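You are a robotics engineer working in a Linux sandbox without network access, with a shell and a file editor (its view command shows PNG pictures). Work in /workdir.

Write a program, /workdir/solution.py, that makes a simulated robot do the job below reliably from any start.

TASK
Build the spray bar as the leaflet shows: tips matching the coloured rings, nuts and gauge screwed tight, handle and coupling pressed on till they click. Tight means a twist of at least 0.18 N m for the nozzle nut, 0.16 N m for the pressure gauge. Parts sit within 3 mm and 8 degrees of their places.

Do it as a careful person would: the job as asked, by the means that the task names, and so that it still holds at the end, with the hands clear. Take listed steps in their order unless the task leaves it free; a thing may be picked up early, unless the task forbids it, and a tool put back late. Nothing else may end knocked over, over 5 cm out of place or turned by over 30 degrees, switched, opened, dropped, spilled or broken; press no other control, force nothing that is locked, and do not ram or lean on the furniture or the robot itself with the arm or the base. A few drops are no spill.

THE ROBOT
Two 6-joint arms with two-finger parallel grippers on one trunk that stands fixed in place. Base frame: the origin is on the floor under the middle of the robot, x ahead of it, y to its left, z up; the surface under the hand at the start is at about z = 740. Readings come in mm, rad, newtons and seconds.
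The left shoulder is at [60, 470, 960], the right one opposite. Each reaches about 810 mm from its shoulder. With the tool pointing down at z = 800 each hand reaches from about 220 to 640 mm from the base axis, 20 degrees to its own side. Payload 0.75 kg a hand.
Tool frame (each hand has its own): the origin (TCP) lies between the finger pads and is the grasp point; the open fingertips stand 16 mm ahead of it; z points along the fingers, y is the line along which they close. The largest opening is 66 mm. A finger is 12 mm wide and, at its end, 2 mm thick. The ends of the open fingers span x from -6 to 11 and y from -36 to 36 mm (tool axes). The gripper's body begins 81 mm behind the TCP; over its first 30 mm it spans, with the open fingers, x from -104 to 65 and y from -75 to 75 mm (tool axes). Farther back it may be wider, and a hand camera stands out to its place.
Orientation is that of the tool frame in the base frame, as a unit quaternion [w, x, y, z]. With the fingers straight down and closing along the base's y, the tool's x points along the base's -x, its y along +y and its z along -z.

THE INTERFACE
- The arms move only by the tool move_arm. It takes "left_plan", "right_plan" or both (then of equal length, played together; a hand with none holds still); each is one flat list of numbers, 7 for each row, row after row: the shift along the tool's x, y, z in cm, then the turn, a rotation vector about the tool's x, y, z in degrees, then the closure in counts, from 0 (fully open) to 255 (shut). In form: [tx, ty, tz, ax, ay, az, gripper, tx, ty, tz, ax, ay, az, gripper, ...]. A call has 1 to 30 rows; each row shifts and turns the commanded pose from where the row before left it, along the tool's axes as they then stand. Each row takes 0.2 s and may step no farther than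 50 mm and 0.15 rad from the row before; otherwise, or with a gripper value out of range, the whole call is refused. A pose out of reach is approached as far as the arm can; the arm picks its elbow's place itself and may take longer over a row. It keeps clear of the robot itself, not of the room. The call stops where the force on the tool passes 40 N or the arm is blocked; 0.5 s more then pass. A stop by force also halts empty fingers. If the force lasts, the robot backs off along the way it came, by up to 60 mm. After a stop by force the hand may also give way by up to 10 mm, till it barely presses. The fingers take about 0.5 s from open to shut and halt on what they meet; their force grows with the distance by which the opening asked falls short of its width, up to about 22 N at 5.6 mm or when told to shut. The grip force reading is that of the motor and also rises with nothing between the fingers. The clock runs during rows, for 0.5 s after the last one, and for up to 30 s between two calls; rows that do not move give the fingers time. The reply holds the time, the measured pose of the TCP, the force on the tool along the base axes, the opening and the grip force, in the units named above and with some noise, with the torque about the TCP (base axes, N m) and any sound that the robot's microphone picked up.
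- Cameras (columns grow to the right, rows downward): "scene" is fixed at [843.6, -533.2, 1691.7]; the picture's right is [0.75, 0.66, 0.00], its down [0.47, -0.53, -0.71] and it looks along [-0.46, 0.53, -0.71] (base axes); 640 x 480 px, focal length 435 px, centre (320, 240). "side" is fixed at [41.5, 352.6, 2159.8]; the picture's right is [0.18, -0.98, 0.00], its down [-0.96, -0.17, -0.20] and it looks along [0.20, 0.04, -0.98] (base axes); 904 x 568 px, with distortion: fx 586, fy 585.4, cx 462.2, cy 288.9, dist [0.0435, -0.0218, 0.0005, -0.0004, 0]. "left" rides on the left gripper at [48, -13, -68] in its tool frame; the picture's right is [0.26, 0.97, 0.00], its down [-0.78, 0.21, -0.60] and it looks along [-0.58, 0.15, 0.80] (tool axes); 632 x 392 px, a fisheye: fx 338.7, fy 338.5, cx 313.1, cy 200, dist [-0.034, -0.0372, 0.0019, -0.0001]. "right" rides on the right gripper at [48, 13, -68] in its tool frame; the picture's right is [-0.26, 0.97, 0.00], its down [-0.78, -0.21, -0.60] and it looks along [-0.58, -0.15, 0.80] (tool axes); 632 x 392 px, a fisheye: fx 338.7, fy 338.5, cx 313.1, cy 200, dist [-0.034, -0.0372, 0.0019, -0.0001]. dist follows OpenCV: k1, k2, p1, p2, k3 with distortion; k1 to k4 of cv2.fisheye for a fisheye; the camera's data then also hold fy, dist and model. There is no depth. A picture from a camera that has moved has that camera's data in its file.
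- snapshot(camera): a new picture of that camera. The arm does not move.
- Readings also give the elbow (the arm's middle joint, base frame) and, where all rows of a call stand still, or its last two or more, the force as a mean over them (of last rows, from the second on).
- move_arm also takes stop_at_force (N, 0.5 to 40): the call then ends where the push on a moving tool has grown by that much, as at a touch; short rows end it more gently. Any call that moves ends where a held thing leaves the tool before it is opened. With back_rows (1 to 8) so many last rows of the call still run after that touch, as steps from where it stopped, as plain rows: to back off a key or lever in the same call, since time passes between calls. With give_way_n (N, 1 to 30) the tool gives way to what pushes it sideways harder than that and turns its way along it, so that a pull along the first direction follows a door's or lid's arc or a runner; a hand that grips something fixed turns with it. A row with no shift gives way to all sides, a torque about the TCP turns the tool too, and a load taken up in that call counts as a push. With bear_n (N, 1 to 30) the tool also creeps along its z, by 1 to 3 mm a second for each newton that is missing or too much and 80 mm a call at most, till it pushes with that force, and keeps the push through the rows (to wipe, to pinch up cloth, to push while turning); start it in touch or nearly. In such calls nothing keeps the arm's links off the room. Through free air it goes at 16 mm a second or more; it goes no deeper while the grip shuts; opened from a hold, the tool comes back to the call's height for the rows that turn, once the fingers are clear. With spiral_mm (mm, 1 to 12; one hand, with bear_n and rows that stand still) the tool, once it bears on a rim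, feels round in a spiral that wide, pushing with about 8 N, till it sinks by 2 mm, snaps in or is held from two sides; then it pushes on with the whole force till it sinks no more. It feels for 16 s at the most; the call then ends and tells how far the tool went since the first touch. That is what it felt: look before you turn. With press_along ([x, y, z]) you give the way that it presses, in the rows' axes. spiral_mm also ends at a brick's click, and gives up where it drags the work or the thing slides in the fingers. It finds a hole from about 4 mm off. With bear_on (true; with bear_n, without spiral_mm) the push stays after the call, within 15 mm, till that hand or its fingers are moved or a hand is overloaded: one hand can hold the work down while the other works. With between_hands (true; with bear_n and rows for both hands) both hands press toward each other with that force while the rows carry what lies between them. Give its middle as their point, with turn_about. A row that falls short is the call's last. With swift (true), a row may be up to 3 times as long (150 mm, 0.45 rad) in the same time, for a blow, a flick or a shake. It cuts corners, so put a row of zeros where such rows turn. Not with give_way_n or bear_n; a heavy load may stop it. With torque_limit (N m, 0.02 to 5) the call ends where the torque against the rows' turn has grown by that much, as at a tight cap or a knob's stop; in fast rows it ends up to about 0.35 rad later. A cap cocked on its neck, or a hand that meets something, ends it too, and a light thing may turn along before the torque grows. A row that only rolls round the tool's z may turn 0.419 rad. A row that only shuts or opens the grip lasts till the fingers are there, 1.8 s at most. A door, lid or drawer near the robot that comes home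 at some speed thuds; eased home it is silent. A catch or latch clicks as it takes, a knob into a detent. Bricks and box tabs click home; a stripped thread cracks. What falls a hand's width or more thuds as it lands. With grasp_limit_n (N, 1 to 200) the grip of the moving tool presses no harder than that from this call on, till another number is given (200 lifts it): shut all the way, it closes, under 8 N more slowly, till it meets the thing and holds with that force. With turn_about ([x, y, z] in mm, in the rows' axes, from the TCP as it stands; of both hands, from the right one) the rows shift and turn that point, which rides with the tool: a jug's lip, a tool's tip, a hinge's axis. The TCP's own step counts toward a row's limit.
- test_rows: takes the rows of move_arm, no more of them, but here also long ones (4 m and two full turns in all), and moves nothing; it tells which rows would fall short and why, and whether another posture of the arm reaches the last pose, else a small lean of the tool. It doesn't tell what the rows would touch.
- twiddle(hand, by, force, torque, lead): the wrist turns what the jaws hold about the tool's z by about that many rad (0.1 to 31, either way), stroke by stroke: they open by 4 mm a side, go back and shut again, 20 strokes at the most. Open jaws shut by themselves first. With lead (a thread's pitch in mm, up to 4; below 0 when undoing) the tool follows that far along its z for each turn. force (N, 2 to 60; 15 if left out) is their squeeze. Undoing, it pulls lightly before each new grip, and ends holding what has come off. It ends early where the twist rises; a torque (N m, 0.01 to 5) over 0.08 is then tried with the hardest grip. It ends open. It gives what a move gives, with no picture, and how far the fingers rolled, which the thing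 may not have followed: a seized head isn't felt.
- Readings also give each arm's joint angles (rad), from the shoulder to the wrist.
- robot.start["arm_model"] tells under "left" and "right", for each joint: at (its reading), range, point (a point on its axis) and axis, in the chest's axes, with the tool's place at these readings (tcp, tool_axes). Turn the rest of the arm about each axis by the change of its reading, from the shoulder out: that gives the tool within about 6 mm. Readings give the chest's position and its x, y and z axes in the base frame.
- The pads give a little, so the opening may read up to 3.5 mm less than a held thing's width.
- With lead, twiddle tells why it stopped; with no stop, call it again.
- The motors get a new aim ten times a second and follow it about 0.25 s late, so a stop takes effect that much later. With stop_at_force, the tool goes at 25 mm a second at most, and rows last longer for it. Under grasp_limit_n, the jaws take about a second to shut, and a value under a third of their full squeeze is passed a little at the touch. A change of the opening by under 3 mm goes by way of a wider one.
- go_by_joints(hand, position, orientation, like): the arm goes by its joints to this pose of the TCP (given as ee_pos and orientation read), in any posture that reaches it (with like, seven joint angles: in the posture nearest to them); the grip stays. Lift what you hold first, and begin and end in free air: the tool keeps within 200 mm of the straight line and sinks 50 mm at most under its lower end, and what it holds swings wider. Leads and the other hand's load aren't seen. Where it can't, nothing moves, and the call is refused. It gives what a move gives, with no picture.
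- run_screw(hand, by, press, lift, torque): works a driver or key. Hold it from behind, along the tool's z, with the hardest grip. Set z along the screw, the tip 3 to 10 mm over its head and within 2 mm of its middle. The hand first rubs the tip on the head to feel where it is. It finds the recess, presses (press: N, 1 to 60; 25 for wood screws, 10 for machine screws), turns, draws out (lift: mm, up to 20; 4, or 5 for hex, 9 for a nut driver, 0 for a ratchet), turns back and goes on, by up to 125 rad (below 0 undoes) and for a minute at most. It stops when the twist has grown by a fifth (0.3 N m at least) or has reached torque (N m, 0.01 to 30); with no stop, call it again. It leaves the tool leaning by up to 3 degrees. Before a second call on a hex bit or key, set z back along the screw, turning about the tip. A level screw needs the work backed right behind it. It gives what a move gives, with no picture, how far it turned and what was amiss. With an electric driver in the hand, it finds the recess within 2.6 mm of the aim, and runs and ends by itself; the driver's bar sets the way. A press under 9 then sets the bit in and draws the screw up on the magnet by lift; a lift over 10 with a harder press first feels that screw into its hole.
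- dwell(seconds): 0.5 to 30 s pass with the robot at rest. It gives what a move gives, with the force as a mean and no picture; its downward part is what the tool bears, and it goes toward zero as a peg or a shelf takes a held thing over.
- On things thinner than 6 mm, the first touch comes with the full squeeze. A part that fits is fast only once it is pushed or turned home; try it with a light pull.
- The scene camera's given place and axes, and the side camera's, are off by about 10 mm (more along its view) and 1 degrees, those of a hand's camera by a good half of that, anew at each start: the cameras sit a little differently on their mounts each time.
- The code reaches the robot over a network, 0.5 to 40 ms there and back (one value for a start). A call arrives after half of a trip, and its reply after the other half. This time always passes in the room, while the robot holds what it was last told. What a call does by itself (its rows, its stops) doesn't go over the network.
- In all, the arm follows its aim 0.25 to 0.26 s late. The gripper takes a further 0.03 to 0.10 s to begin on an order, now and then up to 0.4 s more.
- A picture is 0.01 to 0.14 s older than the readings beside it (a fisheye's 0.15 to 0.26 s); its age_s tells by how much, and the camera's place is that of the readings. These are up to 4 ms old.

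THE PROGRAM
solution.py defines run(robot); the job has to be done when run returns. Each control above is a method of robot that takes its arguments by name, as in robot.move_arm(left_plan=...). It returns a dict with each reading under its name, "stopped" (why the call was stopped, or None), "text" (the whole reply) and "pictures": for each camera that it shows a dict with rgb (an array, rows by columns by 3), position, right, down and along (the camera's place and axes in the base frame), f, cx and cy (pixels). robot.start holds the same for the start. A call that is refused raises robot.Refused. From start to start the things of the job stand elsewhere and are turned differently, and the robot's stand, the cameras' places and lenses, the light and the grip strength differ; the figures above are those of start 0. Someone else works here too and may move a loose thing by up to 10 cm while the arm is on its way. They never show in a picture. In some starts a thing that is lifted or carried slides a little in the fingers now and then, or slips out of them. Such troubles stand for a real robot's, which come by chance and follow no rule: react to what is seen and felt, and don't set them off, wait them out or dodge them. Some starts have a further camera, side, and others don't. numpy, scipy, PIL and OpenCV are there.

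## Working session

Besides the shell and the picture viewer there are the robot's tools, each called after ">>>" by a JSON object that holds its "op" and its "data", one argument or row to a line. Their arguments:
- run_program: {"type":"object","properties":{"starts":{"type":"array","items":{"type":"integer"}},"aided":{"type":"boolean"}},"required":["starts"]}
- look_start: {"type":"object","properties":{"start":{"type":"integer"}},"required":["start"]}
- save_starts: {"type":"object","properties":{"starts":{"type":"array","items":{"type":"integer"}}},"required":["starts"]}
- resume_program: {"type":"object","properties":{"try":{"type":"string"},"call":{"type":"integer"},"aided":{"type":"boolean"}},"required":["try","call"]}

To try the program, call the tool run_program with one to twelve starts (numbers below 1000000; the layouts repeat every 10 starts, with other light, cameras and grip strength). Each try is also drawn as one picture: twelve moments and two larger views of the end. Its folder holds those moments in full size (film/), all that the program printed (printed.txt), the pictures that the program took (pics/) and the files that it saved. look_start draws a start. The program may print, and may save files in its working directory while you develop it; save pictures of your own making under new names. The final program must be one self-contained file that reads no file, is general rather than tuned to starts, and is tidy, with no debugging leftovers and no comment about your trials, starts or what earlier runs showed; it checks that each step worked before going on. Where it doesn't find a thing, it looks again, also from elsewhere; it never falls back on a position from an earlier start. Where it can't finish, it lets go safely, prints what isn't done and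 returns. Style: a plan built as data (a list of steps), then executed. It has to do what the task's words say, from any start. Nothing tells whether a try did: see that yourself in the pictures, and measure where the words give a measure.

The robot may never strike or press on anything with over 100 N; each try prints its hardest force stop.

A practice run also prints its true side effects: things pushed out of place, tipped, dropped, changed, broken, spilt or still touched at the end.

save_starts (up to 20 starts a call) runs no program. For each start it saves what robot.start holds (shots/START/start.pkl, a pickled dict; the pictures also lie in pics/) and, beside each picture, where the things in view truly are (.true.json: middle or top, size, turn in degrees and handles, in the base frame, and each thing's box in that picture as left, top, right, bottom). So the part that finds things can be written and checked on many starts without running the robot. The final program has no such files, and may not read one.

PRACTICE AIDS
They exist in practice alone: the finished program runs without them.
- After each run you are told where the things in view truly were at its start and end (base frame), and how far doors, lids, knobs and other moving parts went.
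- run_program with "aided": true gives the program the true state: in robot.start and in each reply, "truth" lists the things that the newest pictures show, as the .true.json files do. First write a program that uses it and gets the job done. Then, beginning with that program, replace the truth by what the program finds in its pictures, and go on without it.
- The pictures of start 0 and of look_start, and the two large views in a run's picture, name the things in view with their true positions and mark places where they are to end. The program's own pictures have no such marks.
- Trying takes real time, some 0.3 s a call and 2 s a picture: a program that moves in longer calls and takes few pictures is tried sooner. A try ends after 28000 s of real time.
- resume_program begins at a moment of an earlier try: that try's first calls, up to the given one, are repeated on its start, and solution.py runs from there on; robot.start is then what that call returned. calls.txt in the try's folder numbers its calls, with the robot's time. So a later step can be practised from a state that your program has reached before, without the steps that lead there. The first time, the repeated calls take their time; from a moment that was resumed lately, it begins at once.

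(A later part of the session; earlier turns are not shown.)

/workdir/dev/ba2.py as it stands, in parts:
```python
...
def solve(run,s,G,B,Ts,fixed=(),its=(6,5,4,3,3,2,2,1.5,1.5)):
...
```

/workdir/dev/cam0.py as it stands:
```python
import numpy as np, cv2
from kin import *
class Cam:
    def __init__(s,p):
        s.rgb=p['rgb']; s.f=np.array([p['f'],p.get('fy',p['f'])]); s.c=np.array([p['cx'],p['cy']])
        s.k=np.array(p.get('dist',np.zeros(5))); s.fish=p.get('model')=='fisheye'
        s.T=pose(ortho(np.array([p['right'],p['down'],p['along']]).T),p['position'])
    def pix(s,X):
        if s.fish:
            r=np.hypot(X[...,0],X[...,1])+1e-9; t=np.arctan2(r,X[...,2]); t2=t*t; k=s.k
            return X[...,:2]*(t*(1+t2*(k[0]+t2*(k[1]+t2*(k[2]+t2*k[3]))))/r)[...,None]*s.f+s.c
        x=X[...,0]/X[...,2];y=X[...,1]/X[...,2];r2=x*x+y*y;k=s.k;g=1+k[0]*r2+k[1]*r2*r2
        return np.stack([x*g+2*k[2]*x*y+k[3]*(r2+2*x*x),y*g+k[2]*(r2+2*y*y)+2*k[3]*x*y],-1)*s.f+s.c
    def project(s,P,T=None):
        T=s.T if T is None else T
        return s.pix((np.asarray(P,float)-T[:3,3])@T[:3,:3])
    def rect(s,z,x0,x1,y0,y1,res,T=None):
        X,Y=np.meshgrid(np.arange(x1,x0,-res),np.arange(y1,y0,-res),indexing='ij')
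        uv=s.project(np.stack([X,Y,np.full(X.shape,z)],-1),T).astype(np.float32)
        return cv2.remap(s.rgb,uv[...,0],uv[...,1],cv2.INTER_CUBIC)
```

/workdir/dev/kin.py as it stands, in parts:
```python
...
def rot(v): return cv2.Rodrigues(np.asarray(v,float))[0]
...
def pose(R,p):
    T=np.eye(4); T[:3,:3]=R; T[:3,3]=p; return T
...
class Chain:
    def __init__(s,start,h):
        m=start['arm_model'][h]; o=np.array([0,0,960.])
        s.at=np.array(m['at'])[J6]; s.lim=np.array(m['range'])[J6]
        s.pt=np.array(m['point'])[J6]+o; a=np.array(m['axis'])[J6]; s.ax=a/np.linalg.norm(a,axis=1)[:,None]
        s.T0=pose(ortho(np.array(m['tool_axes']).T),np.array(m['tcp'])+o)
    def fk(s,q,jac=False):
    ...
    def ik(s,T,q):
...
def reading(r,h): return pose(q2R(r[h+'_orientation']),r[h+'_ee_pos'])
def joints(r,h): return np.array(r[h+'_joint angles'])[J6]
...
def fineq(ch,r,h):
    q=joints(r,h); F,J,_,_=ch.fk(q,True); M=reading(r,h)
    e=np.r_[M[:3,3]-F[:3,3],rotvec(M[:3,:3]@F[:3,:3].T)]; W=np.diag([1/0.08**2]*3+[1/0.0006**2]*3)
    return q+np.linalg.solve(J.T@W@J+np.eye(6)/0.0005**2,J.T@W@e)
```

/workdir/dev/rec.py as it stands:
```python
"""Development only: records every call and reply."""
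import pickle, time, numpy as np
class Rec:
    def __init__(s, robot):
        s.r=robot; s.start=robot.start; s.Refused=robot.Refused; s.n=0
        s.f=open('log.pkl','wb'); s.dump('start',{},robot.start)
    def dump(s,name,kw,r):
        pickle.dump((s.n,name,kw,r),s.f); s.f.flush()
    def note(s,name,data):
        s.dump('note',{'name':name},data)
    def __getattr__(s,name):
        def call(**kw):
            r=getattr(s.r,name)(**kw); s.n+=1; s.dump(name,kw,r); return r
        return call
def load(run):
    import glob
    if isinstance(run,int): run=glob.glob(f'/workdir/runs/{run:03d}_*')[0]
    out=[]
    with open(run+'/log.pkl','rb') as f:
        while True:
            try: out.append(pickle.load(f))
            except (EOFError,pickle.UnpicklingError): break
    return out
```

View /workdir/v/a.png

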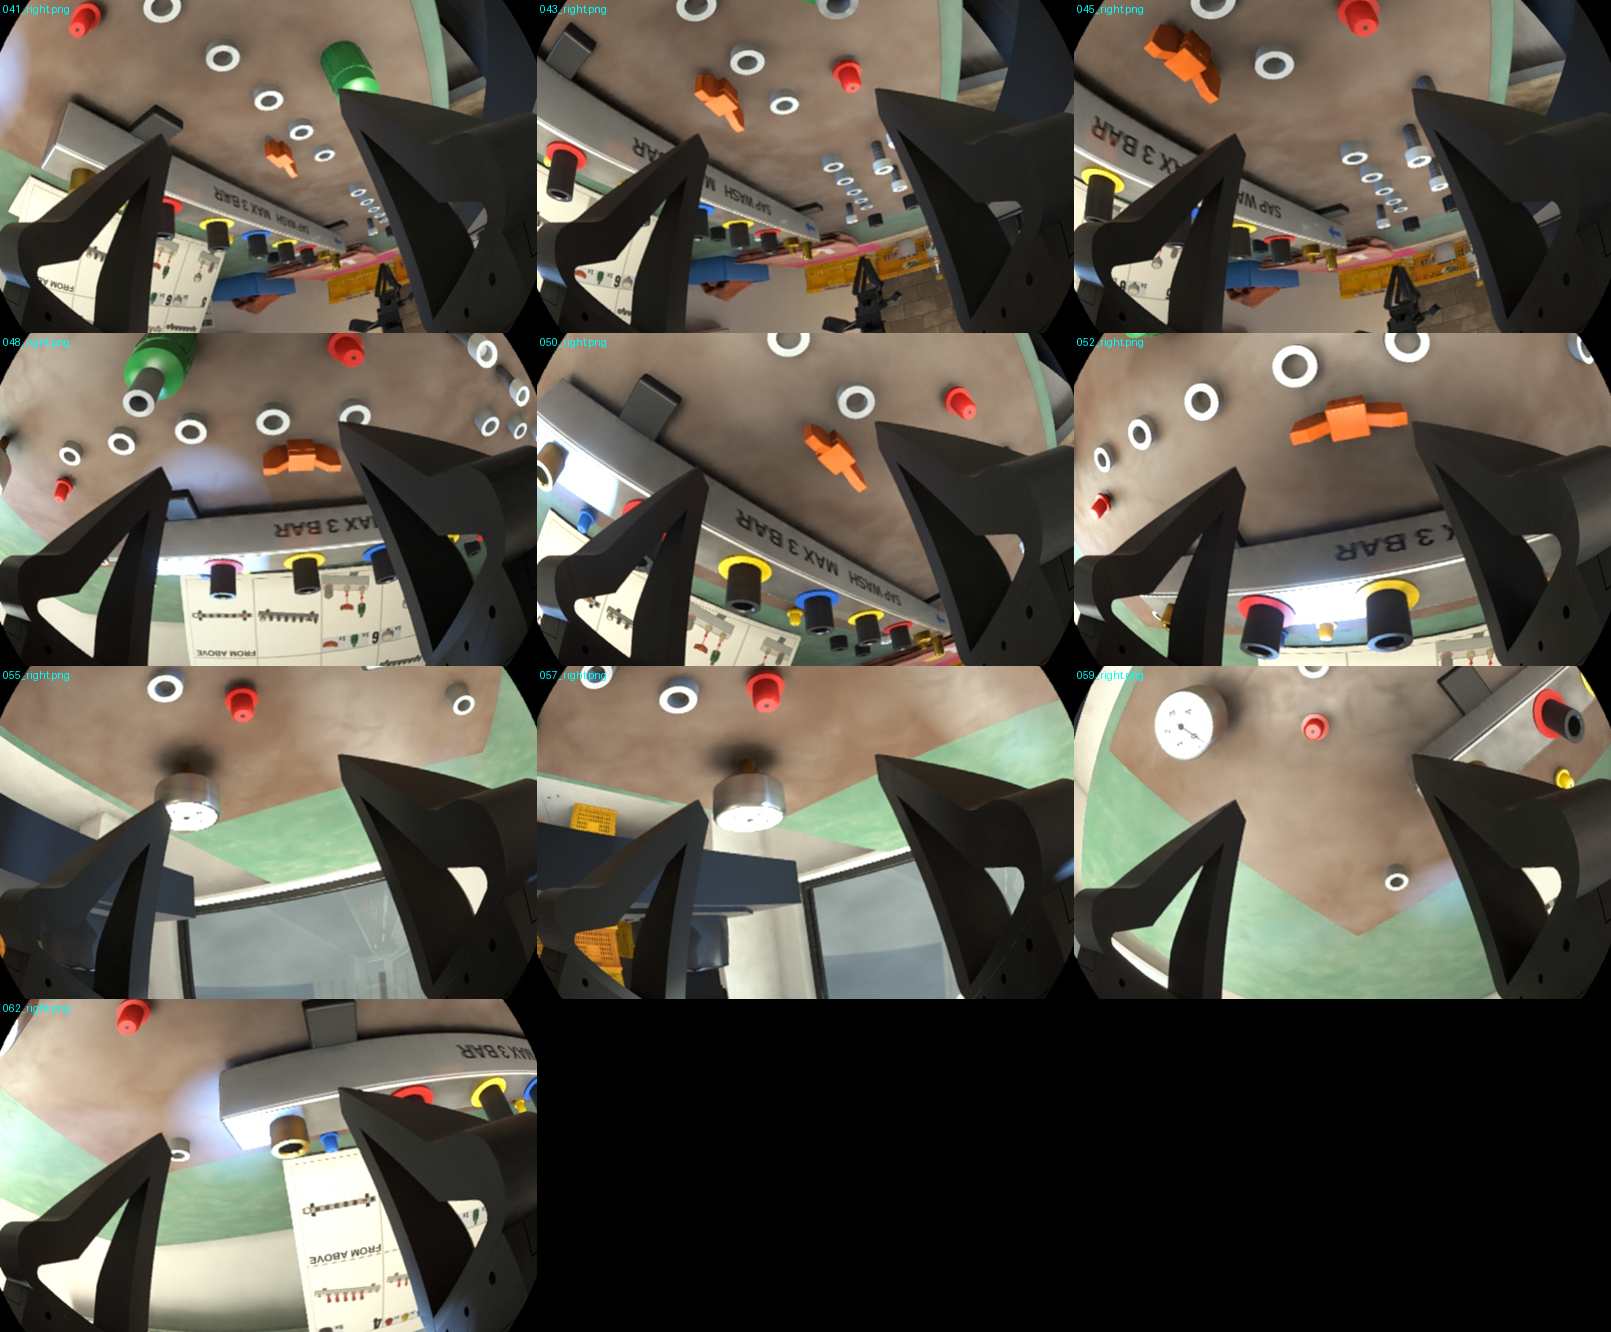

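View /workdir/v/b.png

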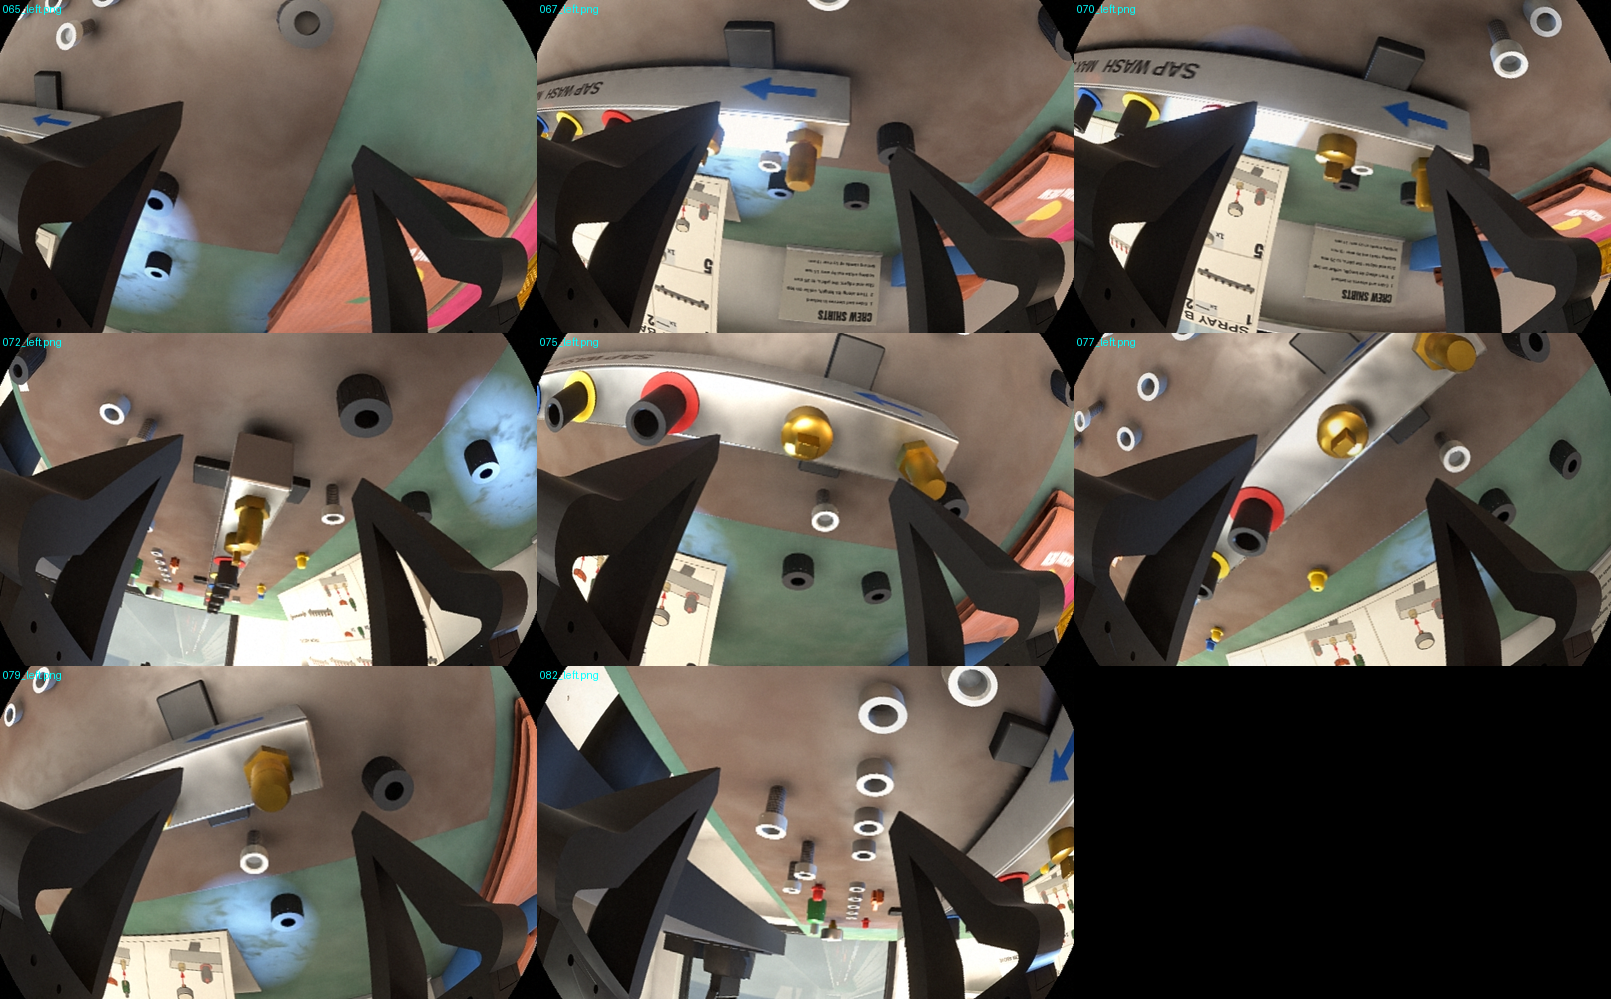

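```bash
cd /workdir/dev; cat > an7.py <<'E'
from rec import load
from kin import *
np.set_printoptions(precision=3,suppress=True,linewidth=200)
for run in ('004_start0','004_start11','005_start0'):
    L=load('/workdir/runs/'+run); st=L[0][3]
    for h in('left','right'):
        ch=Chain(st,h)
        if run=='004_start0': print(ch.at,ch.lim.T,ch.pt,ch.ax,ch.T0,sep='\n')
        cmd=reading(st,h); E=[];TAU=[];Q=[];D=[]; qp=joints(st,h)
        for n,name,kw,r in L[1:]:
            if name!='move_arm' or h+'_plan' not in kw: continue
            for row in np.reshape(kw[h+'_plan'],(-1,7)): cmd=cmd@pose(rot(np.radians(row[3:6])),row[:3]*10)
            q=fineq(ch,r,h); qc,err=ch.ik(cmd,q); F,J,_,_=ch.fk(q,True)
            f=np.array(r.get(h+'_mean force',r[h+'_force'])); J=J.copy(); J[:3]/=1000
            TAU.append(J.T@np.r_[f,r[h+'_torque']]); E.append(q-qc); Q.append(q); D.append(q-qp); qp=q
        if not E: continue
        E=np.array(E)*1000;TAU=np.array(TAU);Q=np.array(Q)
        print(run,h,len(E))
        for j in range(6):
            A=np.c_[E[:,j],np.ones(len(E))]; x=np.linalg.lstsq(A,TAU[:,j],rcond=None)[0]
            print(' j',j,'kp %.1f off %.3f res %.3f Nm = %.2f mrad; e sd %.1f'%(x[0]*1000,x[1],np.std(A@x-TAU[:,j]),np.std(A@x-TAU[:,j])/abs(x[0]),E[:,j].std()))
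E
python3 an7.py; python3 - <<'E'
import sys; sys.path.insert(0,'/workdir/dev')
from rec import load
L=load('/workdir/runs/005_start0'); print(L[3][3]['text']); print(L[0][3].keys())
E
```

```text
[0.91  0.302 1.189 0.001 1.667 0.907]
[[-3.054 -1.815  0.035 -3.054 -1.833 -3.054]
 [ 3.054  1.222  3.107  3.054  2.199  3.054]]
[[  60.   470.   912. ]
 [  60.   470.   960. ]
 [ 149.6  354.7 1228.7]
 [ 271.9  197.2 1244.8]
 [ 333.   118.5 1252.8]
 [ 331.9  119.8 1148.1]]
[[ 0.     0.    -1.   ]
 [ 0.79   0.613  0.   ]
 [ 0.79   0.613  0.   ]
 [-0.611  0.787 -0.08 ]
 [ 0.79   0.613 -0.001]
 [ 0.011 -0.012  1.   ]]
[[  -1.       0.003   -0.01   330.9  ]
 [   0.003    1.       0.012  121.   ]
 [   0.01     0.012   -1.    1053.1  ]
 [   0.       0.       0.       1.   ]]
004_start0 left 38
 j 0 kp 24.7 off -0.072 res 0.409 Nm = 16.53 mrad; e sd 3.8
 j 1 kp -16.1 off 0.610 res 0.760 Nm = 47.27 mrad; e sd 12.8
 j 2 kp 196.4 off 0.434 res 2.561 Nm = 13.04 mrad; e sd 11.0
 j 3 kp 3.9 off -0.038 res 0.141 Nm = 35.91 mrad; e sd 6.4
 j 4 kp -37.3 off 0.347 res 2.339 Nm = 62.64 mrad; e sd 6.6
 j 5 kp -1.0 off -0.001 res 0.038 Nm = 37.51 mrad; e sd 5.5
[0.907 0.296 1.433 0.002 1.429 0.903]
[[-3.054 -1.815  0.035 -3.054 -1.833 -3.054]
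 [ 3.054  1.222  3.107  3.054  2.199  3.054]]
[[  60.  -470.   912. ]
 [  60.  -470.   960. ]
 [ 148.9 -356.2 1229.6]
 [ 270.6 -200.6 1198.2]
 [ 331.4 -122.8 1182.4]
 [ 330.2 -124.  1077.7]]
[[ 0.     0.     1.   ]
 [-0.788  0.616  0.   ]
 [-0.788  0.616  0.   ]
 [ 0.608  0.778 -0.157]
 [-0.788  0.616  0.002]
 [-0.011 -0.011 -1.   ]]
[[  -1.      -0.004   -0.01   329.3  ]
 [  -0.003    1.      -0.011 -125.1  ]
 [   0.01    -0.011   -1.     982.7  ]
 [   0.       0.       0.       1.   ]]
004_start0 right 37
 j 0 kp 17.4 off -0.024 res 0.328 Nm = 18.78 mrad; e sd 4.1
 j 1 kp -36.9 off 0.680 res 0.851 Nm = 23.05 mrad; e sd 13.0
 j 2 kp 233.6 off 0.638 res 2.276 Nm = 9.74 mrad; e sd 12.5
 j 3 kp 14.6 off -0.096 res 0.150 Nm = 10.27 mrad; e sd 5.5
 j 4 kp -184.9 off 0.964 res 1.989 Nm = 10.76 mrad; e sd 7.2
 j 5 kp 1.7 off 0.002 res 0.035 Nm = 21.22 mrad; e sd 5.9
004_start11 left 38
 j 0 kp 41.8 off 0.046 res 0.312 Nm = 7.47 mrad; e sd 2.7
 j 1 kp -12.2 off 0.708 res 0.944 Nm = 77.25 mrad; e sd 13.6
 j 2 kp 121.9 off 0.854 res 3.219 Nm = 26.40 mrad; e sd 14.5
 j 3 kp 7.1 off 0.019 res 0.163 Nm = 23.07 mrad; e sd 6.2
 j 4 kp -2.4 off 0.252 res 2.489 Nm = 1021.70 mrad; e sd 8.6
 j 5 kp -1.9 off -0.004 res 0.032 Nm = 16.17 mrad; e sd 5.4
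004_start11 right 37
 j 0 kp -15.9 off 0.002 res 0.351 Nm = 22.05 mrad; e sd 3.8
 j 1 kp -49.8 off 0.577 res 0.756 Nm = 15.19 mrad; e sd 12.2
 j 2 kp 280.5 off -0.188 res 1.956 Nm = 6.97 mrad; e sd 11.1
 j 3 kp 13.1 off -0.088 res 0.137 Nm = 10.41 mrad; e sd 6.4
 j 4 kp -204.8 off 0.239 res 2.056 Nm = 10.04 mrad; e sd 5.8
 j 5 kp -0.9 off -0.003 res 0.036 Nm = 38.12 mrad; e sd 5.6
005_start0 right 45
 j 0 kp 19.1 off -0.063 res 0.212 Nm = 11.07 mrad; e sd 2.4
 j 1 kp 56.1 off -0.002 res 1.434 Nm = 25.57 mrad; e sd 12.8
 j 2 kp 158.5 off 2.006 res 2.437 Nm = 15.38 mrad; e sd 8.1
 j 3 kp 25.7 off -0.128 res 0.084 Nm = 3.27 mrad; e sd 2.4
 j 4 kp -18.9 off 0.526 res 1.891 Nm = 100.02 mrad; e sd 4.3
 j 5 kp 3.4 off 0.005 res 0.028 Nm = 8.18 mrad; e sd 3.5
time: 2.1
left_ee_pos: [330.7, 121.3, 1053.4]
left_orientation: [-0.005, 0.002, 1.0, 0.007]
left_force: [-2.1, 1.9, -2.4]
left_mean force: [-2.31, 2.81, -2.02]
left_torque: [-0.15, -0.11, -0.04]
left_width: 65.9
left_gripper_force: 0.0
left_joint angles: [0.911, 0.302, 0.0, 1.189, 0.002, 1.67, 0.906]
left_elbow: [150.1, 355.1, 1229.2]
right_ee_pos: [470.5, -154.8, 903.6]
right_orientation: [-0.002, 0.003, 1.0, 0.001]
right_force: [-11.5, -9.5, -1.6]
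right_mean force: [-12.63, -9.82, -1.41]
right_torque: [0.08, -0.06, -0.02]
right_width: 65.9
right_gripper_force: 0.1
right_joint angles: [0.653, 0.628, 0.0, 1.157, 0.003, 1.358, 0.658]
right_elbow: [238.1, -333.1, 1167.8]
right joints allow a turn about the tool's z of: [2.269, -3.665]
chest position: [0.0, 0.2, 960.0]
chest axes: [[1.0, 0.0, 0.0], [0.0, 1.0, 0.0], [0.0, 0.0, 1.0]]
dict_keys(['stopped', 'text', 'time', 'left_ee_pos', 'left_orientation', 'left_force', 'left_torque', 'left_width', 'left_gripper_force', 'left_joint angles', 'left_elbow', 'right_ee_pos', 'right_orientation', 'right_force', 'right_torque', 'right_width', 'right_gripper_force', 'right_joint angles', 'right_elbow', 'chest position', 'chest axes', 'pictures', 'arm_model'])
```

```bash
cd /workdir; ls shots/*/pics/000_side.png | wc -l; python3 - <<'E'
import sys,pickle; sys.path.insert(0,'dev')
from cam0 import *
from PIL import Image
ims=[]
for s in range(20):
    st=pickle.load(open(f'shots/{s}/start.pkl','rb'))
    for cam in('scene',):
        c=Cam(st['pictures'][cam])
        for h in('right',):
            T=reading(st,h); P=T[:3,3]-90*T[:3,2]; uv=c.project(P); d=np.linalg.norm(P-c.T[:3,3]); r=190/d*c.f[0]
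            im=Image.fromarray(c.rgb).crop((uv[0]-r,uv[1]-r,uv[0]+r,uv[1]+r)).resize((300,300),Image.LANCZOS)
            ims.append(np.array(im).astype(float)**0.7*255**0.3)
Image.fromarray(np.vstack([np.hstack(ims[i:i+5]) for i in range(0,20,5)]).astype(np.uint8)).save('v/a.png')
E
```

```text
20
```

View /workdir/v/a.png

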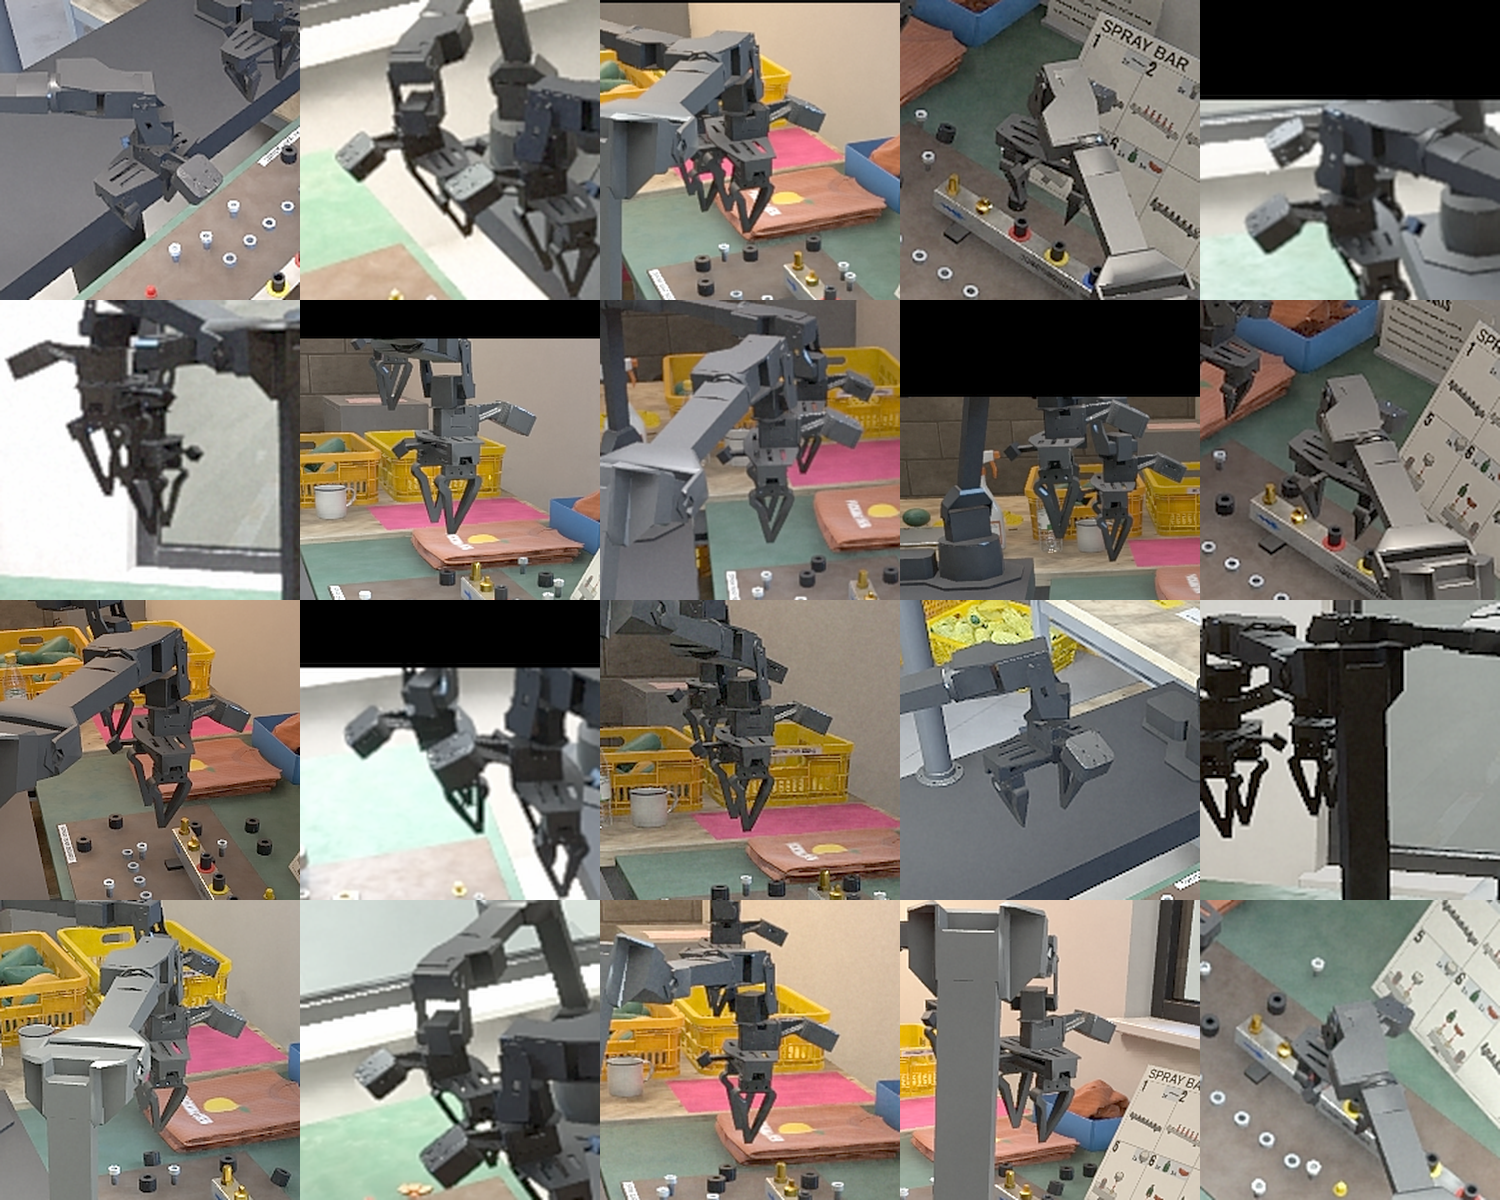

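```bash
mkdir -p /workdir/src; cd /workdir/src; cat > a_geometry.py <<'E'
# ---------------------------------------------------------------- geometry

X, Y, Z = np.eye(3)
DOWN = np.diag([-1.0, 1.0, -1.0])


def unit(v):
    v = np.asarray(v, float)
    return v / (np.linalg.norm(v, axis=-1, keepdims=True) + 1e-12)


def rot(v):
    return Rotation.from_rotvec(np.asarray(v, float)).as_matrix()


def spin(axis, angle):
    """Rotation matrices about one axis, for an angle or an array of angles."""
    k = np.cross(np.eye(3), axis)
    angle = np.asarray(angle, float)[..., None, None]
    return np.eye(3) + np.sin(angle) * k + (1 - np.cos(angle)) * (k @ k)


def swing(a, b):
    """The shortest rotation that takes the direction a to the direction b."""
    axis = np.cross(a, b)
    if np.linalg.norm(axis) < 1e-9:
        axis = np.cross(a, X if abs(a[0]) < 0.9 else Y)
    return rot(unit(axis) * angle_between(a, b))


def angle_between(a, b):
    return np.arccos(np.clip(np.sum(unit(a) * unit(b), -1), -1, 1))


def wrap(angle, period=2 * np.pi):
    return (angle + period / 2) % period - period / 2


def pose(turn=np.eye(3), place=(0, 0, 0)):
    turn, place = np.asarray(turn, float), np.asarray(place, float)
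    frame = np.zeros(np.broadcast_shapes(turn.shape[:-2], place.shape[:-1]) + (4, 4))
    frame[..., :3, :3], frame[..., :3, 3], frame[..., 3, 3] = turn, place, 1
    return frame


def shift(offset):
    return pose(place=offset)


def apply(frame, points):
    return np.asarray(points, float) @ np.swapaxes(frame[..., :3, :3], -1, -2) + (
        frame[..., None, :3, 3] if frame.ndim > 2 else frame[:3, 3])


def nudged(frame, step):
    """The frame shifted by step[:3] and turned about its own origin by step[3:]."""
    return pose(rot(step[..., 3:]) @ frame[..., :3, :3], frame[..., :3, 3] + step[..., :3])


def gap(a, b):
    """The step that nudges frame b onto frame a."""
    turn = Rotation.from_matrix(a[..., :3, :3] @ np.swapaxes(b[..., :3, :3], -1, -2))
    return np.concatenate([a[..., :3, 3] - b[..., :3, 3], turn.as_rotvec()], -1)


def line(a, b, count):
    """So many frames on the straight way from a to b, without a itself."""
    return nudged(a, np.linspace(0, 1, count + 1)[1:, None] * gap(b, a))


def turned_about(point, turn):
    return pose(turn, point - turn @ point)


def flat_distance(a, b):
    return np.linalg.norm(np.asarray(a)[..., :2] - np.asarray(b)[..., :2], axis=-1)


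def slope(function, x, step=1e-5):
    """A function's value and its derivatives, the latter along the last axis."""
    value = function(x)
    return value, np.stack([function(x + d) - value for d in np.eye(len(x)) * step], -1) / step
E
cat > b_chain.py <<'E'
# ---------------------------------------------------------------- one arm's joints

class Chain:
    """Kinematics in the angles heading, lift, bend, forearm roll, wrist pitch and tool roll."""

    JOINTS = [0, 1, 3, 4, 5, 6]
    TOOL = spin(Y, -np.pi / 2) @ DOWN

    def __init__(self, start, side):
        model = start["arm_model"][side]
        chest = pose(np.transpose(start["chest axes"]), start["chest position"])
        points = apply(chest, model["point"])[self.JOINTS]
        tool = chest @ pose(nearest_rotation(np.transpose(model["tool_axes"])), model["tcp"])
        self.shoulder = points[1]
        self.upper, self.fore, self.hand = np.linalg.norm(
            [points[2] - points[1], points[4] - points[2], tool[:3, 3] - points[4]], axis=1)
        angles = self.inverse(tool)
        ways = slope(lambda a: gap(self.forward(a), tool), angles)[1][3:].T
        self.sign = np.sign(np.sum(ways * np.array(model["axis"])[self.JOINTS], 1))
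        self.zero = angles - self.sign * np.array(model["at"])[self.JOINTS]
        ends = self.zero[:, None] + self.sign[:, None] * np.array(model["range"])[self.JOINTS]
        self.low, self.high = ends.min(1) + 0.06, ends.max(1) - 0.06
        self.low[2], self.low[4] = 0.3, 0.25

    def forward(self, angles):
        heading, lift, bend, roll, pitch, twist = np.moveaxis(angles, -1, 0)
        upper = spin(Z, heading) @ spin(Y, -lift)
        fore = upper @ spin(Y, bend)
        hand = fore @ spin(X, roll) @ spin(Y, pitch) @ spin(X, twist)
        place = self.upper * upper[..., 0] + self.fore * fore[..., 0] + self.hand * hand[..., 0]
        return pose(hand @ self.TOOL, self.shoulder + place)

    def inverse(self, tool):
        wrist = tool[..., :3, 3] - self.hand * tool[..., :3, 2] - self.shoulder
        span = np.linalg.norm(wrist, axis=-1)
        heading = np.arctan2(wrist[..., 1], wrist[..., 0])
        rise = np.arcsin(wrist[..., 2] / span)
        up, down = (np.arccos(np.clip((a * a + span * span - b * b) / (2 * a * span), -1, 1))
                    for a, b in ((self.upper, self.fore), (self.fore, self.upper)))
        hand = spin(Y, rise - down) @ spin(Z, -heading) @ tool[..., :3, :3] @ self.TOOL.T
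        return np.stack([heading, rise + up, up + down,
                         np.arctan2(hand[..., 1, 0], -hand[..., 2, 0]),
                         np.arccos(np.clip(hand[..., 0, 0], -1, 1)),
                         np.arctan2(hand[..., 0, 1], hand[..., 0, 2])], -1)

    def allows(self, angles):
        return np.all((angles > self.low) & (angles < self.high), -1)

    def read(self, reply, side):
        """The angles that agree best with the coarse joint readings and the tool's read pose."""
        angles = self.zero + self.sign * np.array(reply[side + "_joint angles"])[self.JOINTS]
        turn = Rotation.from_quat(np.roll(reply[side + "_orientation"], -1)).as_matrix()
        tool = pose(turn, reply[side + "_ee_pos"])
        noise = np.repeat([0.08, 0.0006], 3)
        miss, rate = slope(lambda a: gap(self.forward(a), tool) / noise, angles)
        return angles - np.linalg.solve(rate.T @ rate + np.eye(6) / 0.0007 ** 2, rate.T @ miss)
E
python3 - <<'E'
s=open('a_geometry.py').read()
s=s.replace('''def angle_between''','''def nearest_rotation(matrix):
    u, _, v = np.linalg.svd(matrix)
    return u @ v


def angle_between''')
open('a_geometry.py','w').write(s)
E
cat > _head.py <<'E'
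"""Builds the spray bar as the leaflet shows."""

import itertools
from dataclasses import dataclass, field

import cv2
import numpy as np
from numpy.linalg import inv, norm
from scipy.spatial.transform import Rotation
E
cat > /workdir/dev/lib.py <<'E'
"""Development only: loads the source files into one namespace."""
import glob as _g
for _f in ['/workdir/src/_head.py']+sorted(_g.glob('/workdir/src/[a-z]_*.py')):
    exec(compile(open(_f).read(),_f,'exec'),globals())
np.set_printoptions(precision=2,suppress=True,linewidth=200)
E
cd ../dev; cat > an8.py <<'E'
from lib import *
from rec import load
for run in ('004_start0','004_start11','005_start0','006_start0','006_start4'):
    L=load('/workdir/runs/'+run); st=L[0][3]
    for h in('left','right'):
        ch=Chain(st,h); a=ch.read(st,h); cmd=ch.forward(a)
        if run=='004_start0': print(ch.sign,ch.zero,ch.low,ch.high,ch.upper,ch.fore,ch.hand,ch.shoulder,st['chest position'],st['pictures'][h]['position'],st['pictures'][h]['right'])
        E=[];S=[];Q=[];res=[]
        for n,name,kw,r in L[1:]:
            if name!='move_arm' or h+'_plan' not in kw: continue
            path=[ch.inverse(cmd)]
            for row in np.reshape(kw[h+'_plan'],(-1,7)):
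                cmd=cmd@pose(rot(np.radians(row[3:6])),row[:3]*10)
                if np.abs(row[:6]).max()>0: path.append(ch.inverse(cmd))
            path=np.array(path); q=ch.read(r,h); res.append(ch.forward(q)[:3,3]-r[h+'_ee_pos'])
            if len(path)<3: continue
            d=path[-1]-path[-2]; d2=path[-1]-path[-3]; S.append(np.sign(d)*(np.abs(d2)>0.03)*(np.abs(d)>0.012)); E.append(q-path[-1]); Q.append(q)
        if len(E)<10: continue
        E=np.array(E)*1000;S=np.array(S);Q=np.array(Q)
        print(run,h,len(E),np.std(res,0))
        T=ch.forward(Q); reach=flat_distance(T[:,:3,3],ch.shoulder); el=ch.upper*np.cos(Q[:,1]); wr=el+ch.fore*np.cos(Q[:,1]-Q[:,2])
        feat={1:(reach+wr+el)/1400,2:(reach+wr-2*el)/600,4:(reach-wr)/100}
        for j in range(6):
            out=''
            for s in(1,-1):
                m=S[:,j]==s
                if m.sum()<3: out+=' --'; continue
                e=E[m,j]; out+=' | %+d n%2d med %6.1f sd %4.1f'%(s,m.sum(),np.median(e),e.std())
                if j in feat:
                    A=np.c_[np.ones(m.sum()),feat[j][m]-(j!=4)]; x=np.linalg.lstsq(A,e,rcond=None)[0]; out+=' fit %s res %.1f'%(x,np.std(A@x-e))
            print('  j',j,out)
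E
python3 an8.py
```

```text
[-1. -1.  1. -1.  1. -1.] [-0.    1.38 -0.2   0.   -0.   -0.  ] [-2.99  0.21  0.3  -2.99  0.25 -3.  ] [2.99 3.13 2.85 3.   2.14 2.99] 305.813576238139 300.01137363133415 199.7266882559905 [ 60.19 470.18 960.  ] [0.0, 0.2, 960.0] [ 283.9  107.2 1121. ] [-0.25  0.97  0.01]
004_start0 left 38 [0.04 0.03 0.03]
  j 0  | +1 n19 med    1.8 sd  3.8 | -1 n15 med   -1.2 sd  3.7
  j 1  | +1 n12 med  -10.3 sd  6.5 fit [-28.76 -39.1 ] res 4.1 | -1 n20 med    7.5 sd  5.3 fit [  2.53 -23.37] res 4.4
  j 2  | +1 n15 med   -9.1 sd  6.0 fit [-10.61 -32.23] res 5.7 | -1 n19 med    8.8 sd  9.7 fit [  5.53 -45.35] res 9.6
  j 3  | +1 n13 med  -10.8 sd  2.9 | -1 n11 med   -1.0 sd  5.1
  j 4  | +1 n18 med   -0.3 sd  7.0 fit [  0.23 -10.86] res 6.8 | -1 n 7 med    7.4 sd  5.3 fit [ 7.44 -3.38] res 5.2
  j 5  | +1 n17 med   -3.4 sd  5.2 | -1 n18 med    3.9 sd  4.6
[ 1. -1.  1.  1.  1.  1.] [-0.    1.37 -0.2  -0.   -0.    0.  ] [-2.99  0.21  0.3  -2.99  0.25 -2.99] [2.99 3.13 2.85 2.99 2.14 3.  ] 305.839522195193 300.0161063094606 199.7242849569176 [  59.81 -469.82  960.  ] [0.0, 0.2, 960.0] [ 281.8 -111.5 1050.1] [ 0.25  0.97 -0.01]
004_start0 right 37 [0.03 0.04 0.03]
  j 0  | +1 n16 med   -1.4 sd  2.5 | -1 n16 med    0.1 sd  5.5
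  j 1  | +1 n14 med  -15.8 sd  5.1 fit [-24.32 -22.54] res 4.3 | -1 n20 med    9.6 sd  4.2 fit [  6.49 -13.46] res 3.9
  j 2  | +1 n15 med   -8.5 sd  6.7 fit [-7.56 47.5 ] res 6.2 | -1 n20 med   11.3 sd  8.0 fit [13.34 74.82] res 7.6
  j 3  | +1 n13 med    0.2 sd  4.7 | -1 n12 med   12.1 sd  3.3
  j 4  | +1 n15 med   -4.8 sd  5.2 fit [-4.79 -7.97] res 5.0 | -1 n14 med    7.2 sd  4.3 fit [ 8.6  -3.99] res 4.2
  j 5  | +1 n17 med   -6.6 sd  2.9 | -1 n17 med    2.3 sd  5.3
004_start11 left 38 [0.03 0.03 0.03]
  j 0  | +1 n19 med   -0.0 sd  2.5 | -1 n15 med   -0.5 sd  2.8
  j 1  | +1 n11 med  -17.1 sd  7.8 fit [-37.26 -49.5 ] res 4.7 | -1 n20 med    4.2 sd  9.3 fit [ -3.99 -38.29] res 7.9
  j 2  | +1 n15 med  -10.2 sd  7.5 fit [-10.5   15.37] res 7.5 | -1 n19 med    6.1 sd 17.5 fit [  0.18 -51.58] res 17.4
  j 3  | +1 n13 med   -7.3 sd  4.1 | -1 n11 med    0.7 sd  5.2
  j 4  | +1 n18 med    2.1 sd 10.4 fit [ 3.4  -6.01] res 10.4 | -1 n 7 med   10.3 sd  5.6 fit [10.05 -7.47] res 5.3
  j 5  | +1 n17 med   -4.0 sd  4.4 | -1 n18 med    3.9 sd  4.5
004_start11 right 37 [0.03 0.04 0.03]
  j 0  | +1 n16 med   -0.0 sd  3.0 | -1 n16 med   -4.6 sd  2.9
  j 1  | +1 n14 med  -13.7 sd  4.4 fit [-24.05 -28.4 ] res 2.5 | -1 n20 med   10.5 sd  3.6 fit [  7.77 -14.17] res 3.3
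  j 2  | +1 n16 med   -7.8 sd  4.5 fit [-7.13 12.94] res 4.5 | -1 n20 med   12.0 sd  6.3 fit [13.56 56.15] res 6.1
  j 3  | +1 n14 med    2.2 sd  5.8 | -1 n12 med   13.1 sd  4.6
  j 4  | +1 n15 med   -6.4 sd  4.7 fit [-5.2 -1.1] res 4.7 | -1 n15 med    3.9 sd  3.9 fit [ 4.78 -3.18] res 3.8
  j 5  | +1 n17 med   -7.3 sd  4.6 | -1 n17 med   -0.4 sd  5.5
006_start0 left 10 [0.03 0.03 0.02]
  j 0  | +1 n 3 med    2.9 sd  2.0 | -1 n 4 med    1.7 sd  1.4
  j 1  -- | -1 n 5 med    9.1 sd  2.0 fit [9.05 0.12] res 2.0
  j 2  | +1 n 3 med   -1.8 sd  3.7 fit [ -5.69 -14.93] res 3.5 | -1 n 4 med   11.7 sd  4.1 fit [15.27 21.19] res 3.9
  j 3  | +1 n 3 med  -19.6 sd  7.3 --
  j 4  | +1 n 3 med   -8.2 sd  2.5 fit [-6.24 -2.01] res 2.5 | -1 n 4 med    6.4 sd  1.5 fit [ 7.25 -2.96] res 1.2
  j 5  | +1 n 5 med    0.1 sd  6.5 | -1 n 5 med    5.8 sd  6.7
006_start0 right 12 [0.04 0.03 0.03]
  j 0  | +1 n 5 med   -2.8 sd  1.5 | -1 n 6 med    4.1 sd  4.0
  j 1  -- | -1 n 6 med    8.5 sd  5.7 fit [11.43 14.43] res 5.6
  j 2  -- | -1 n 7 med    7.9 sd  5.7 fit [17.44 37.96] res 4.6
  j 3  | +1 n 6 med    7.8 sd  6.8 | -1 n 3 med    0.5 sd  8.8
  j 4  | +1 n 6 med   -5.0 sd  3.7 fit [-4.48  3.43] res 3.3 | -1 n 3 med    6.4 sd  0.2 fit [ 6.61 -0.39] res 0.1
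  j 5  | +1 n 6 med   -3.4 sd  5.4 | -1 n 6 med    1.4 sd  6.8
```

```bash
cd /workdir/dev; cat > an9.py <<'E'
from lib import *
from rec import load
from scipy.optimize import least_squares
for run in ('004_start0','004_start11','005_start0'):
    L=load('/workdir/runs/'+run); st=L[0][3]
    for h in('left','right'):
        ch=Chain(st,h); a=ch.read(st,h); T0=ch.forward(a); cmd=np.eye(4)
        C=[];S=[];Q=[];V=[]
        for n,name,kw,r in L[1:]:
            if name!='move_arm' or h+'_plan' not in kw: continue
            path=[ch.inverse(T0@cmd)]
            for row in np.reshape(kw[h+'_plan'],(-1,7)):
                cmd=cmd@pose(rot(np.radians(row[3:6])),row[:3]*10)
                if np.abs(row[:6]).max()>0: path.append(ch.inverse(T0@cmd))
            if len(path)<2: continue
            d=path[-1]-path[-2]; d2=path[-1]-path[0]; S.append(np.sign(d)*(np.abs(d2)>0.03)*(np.sign(d)==np.sign(d2))); Q.append(ch.read(r,h)); C.append(cmd); V.append(d)
        if len(Q)<10: continue
        S=np.array(S);Q=np.array(Q);C=np.array(C);V=np.array(V)
        T=ch.forward(Q); reach=flat_distance(T[:,:3,3],ch.shoulder); el=ch.upper*np.cos(Q[:,1]); wr=el+ch.fore*np.cos(Q[:,1]-Q[:,2])
        feat={1:(reach+wr+el)/1400-1,2:(reach+wr-2*el)/600-1,4:(reach-wr)/100}
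        def res(x,show=False):
            E=(Q-ch.inverse(nudged(T0,x*[1,1,1,.001,.001,.001])@C))*1000; out=[]
            for j in range(6):
                m=S[:,j]!=0; s=S[m,j]; A=[s*0+1,s,V[m,j]*10]
                if j in feat: A+=[feat[j][m],feat[j][m]*s]
                if m.sum()<6: continue
                A=np.array(A).T; c=np.linalg.lstsq(A,E[m,j],rcond=None)[0]; out.append(A@c-E[m,j])
                if show: print('  j',j,m.sum(),c,'res %.1f'%out[-1].std())
            return np.r_[np.concatenate(out),x*.05]
        r=least_squares(res,np.zeros(6),loss='soft_l1',f_scale=2)
        print(run,h,r.x,'to DOWN',gap(pose(DOWN),T0)[3:]*1000); res(r.x,True)
E
python3 an9.py
```

```text
004_start0 left [  0.92  -0.43   7.75 -12.58 -11.3   -0.2 ] to DOWN [-11.48  -9.9    4.07]
  j 0 37 [-0.62  0.3   1.27] res 3.7
  j 1 35 [-22.9  -18.43  -3.39 -31.75 -20.51] res 3.8
  j 2 36 [ 11.02  -8.44  -4.3  -25.59 -14.3 ] res 5.5
  j 3 28 [-2.79 -4.73 -1.56] res 2.3
  j 4 31 [-0.79 -3.08 -5.2  -9.18 -4.16] res 4.7
  j 5 38 [-2.21  1.66 -4.55] res 3.9
004_start0 right [ 0.34  0.84  6.12 14.13 -5.28 -0.17] to DOWN [ 11.1  -10.47  -3.94]
  j 0 34 [ 1.23 -4.34  6.23] res 3.4
  j 1 34 [-19.08 -15.55  -2.68 -20.64 -10.15] res 3.8
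  j 2 37 [ 7.22 -7.71 -3.73 33.55 -7.  ] res 6.6
  j 3 34 [-1.63 -3.05 -4.16] res 3.2
  j 4 37 [-0.32 -3.54 -3.96 -1.92 -3.25] res 4.8
  j 5 34 [ 1.09 -3.27 -1.17] res 3.5
004_start11 left [  1.31  -1.34  11.29 -16.61 -16.41  -0.05] to DOWN [-10.72  -8.49   2.14]
  j 0 37 [ 0.4  -1.43  4.02] res 2.7
  j 1 35 [-22.43 -18.43  -5.06 -20.91 -22.59] res 4.1
  j 2 36 [ 30.31  -6.8   -8.93  30.42 -21.36] res 5.7
  j 3 28 [-0.68 -3.2  -2.51] res 2.5
  j 4 31 [-12.39  -1.8  -10.48  -7.56   0.17] res 5.2
  j 5 38 [-1.67 -1.15 -1.64] res 4.4
004_start11 right [ 0.26  0.62  9.09 19.76 -7.65  0.02] to DOWN [13.67 -9.37 -3.89]
  j 0 34 [-0.24  0.19  2.76] res 3.1
  j 1 34 [-19.11 -17.03  -2.59 -21.52 -16.01] res 2.3
  j 2 37 [10.45 -5.89 -5.83  2.38  6.52] res 3.5
  j 3 34 [-3.   -3.53 -4.05] res 2.9
  j 4 37 [-0.86 -3.26 -4.19  0.62  4.14] res 3.2
  j 5 34 [ 0.49 -0.79 -2.21] res 4.3
005_start0 right [15.02 21.42  1.29 -0.01  0.02 -0.22] to DOWN [ 11.1  -10.47  -3.94]
  j 2 7 [  225.62   -57.84     8.18  1916.71 -1783.6 ] res 0.1
```

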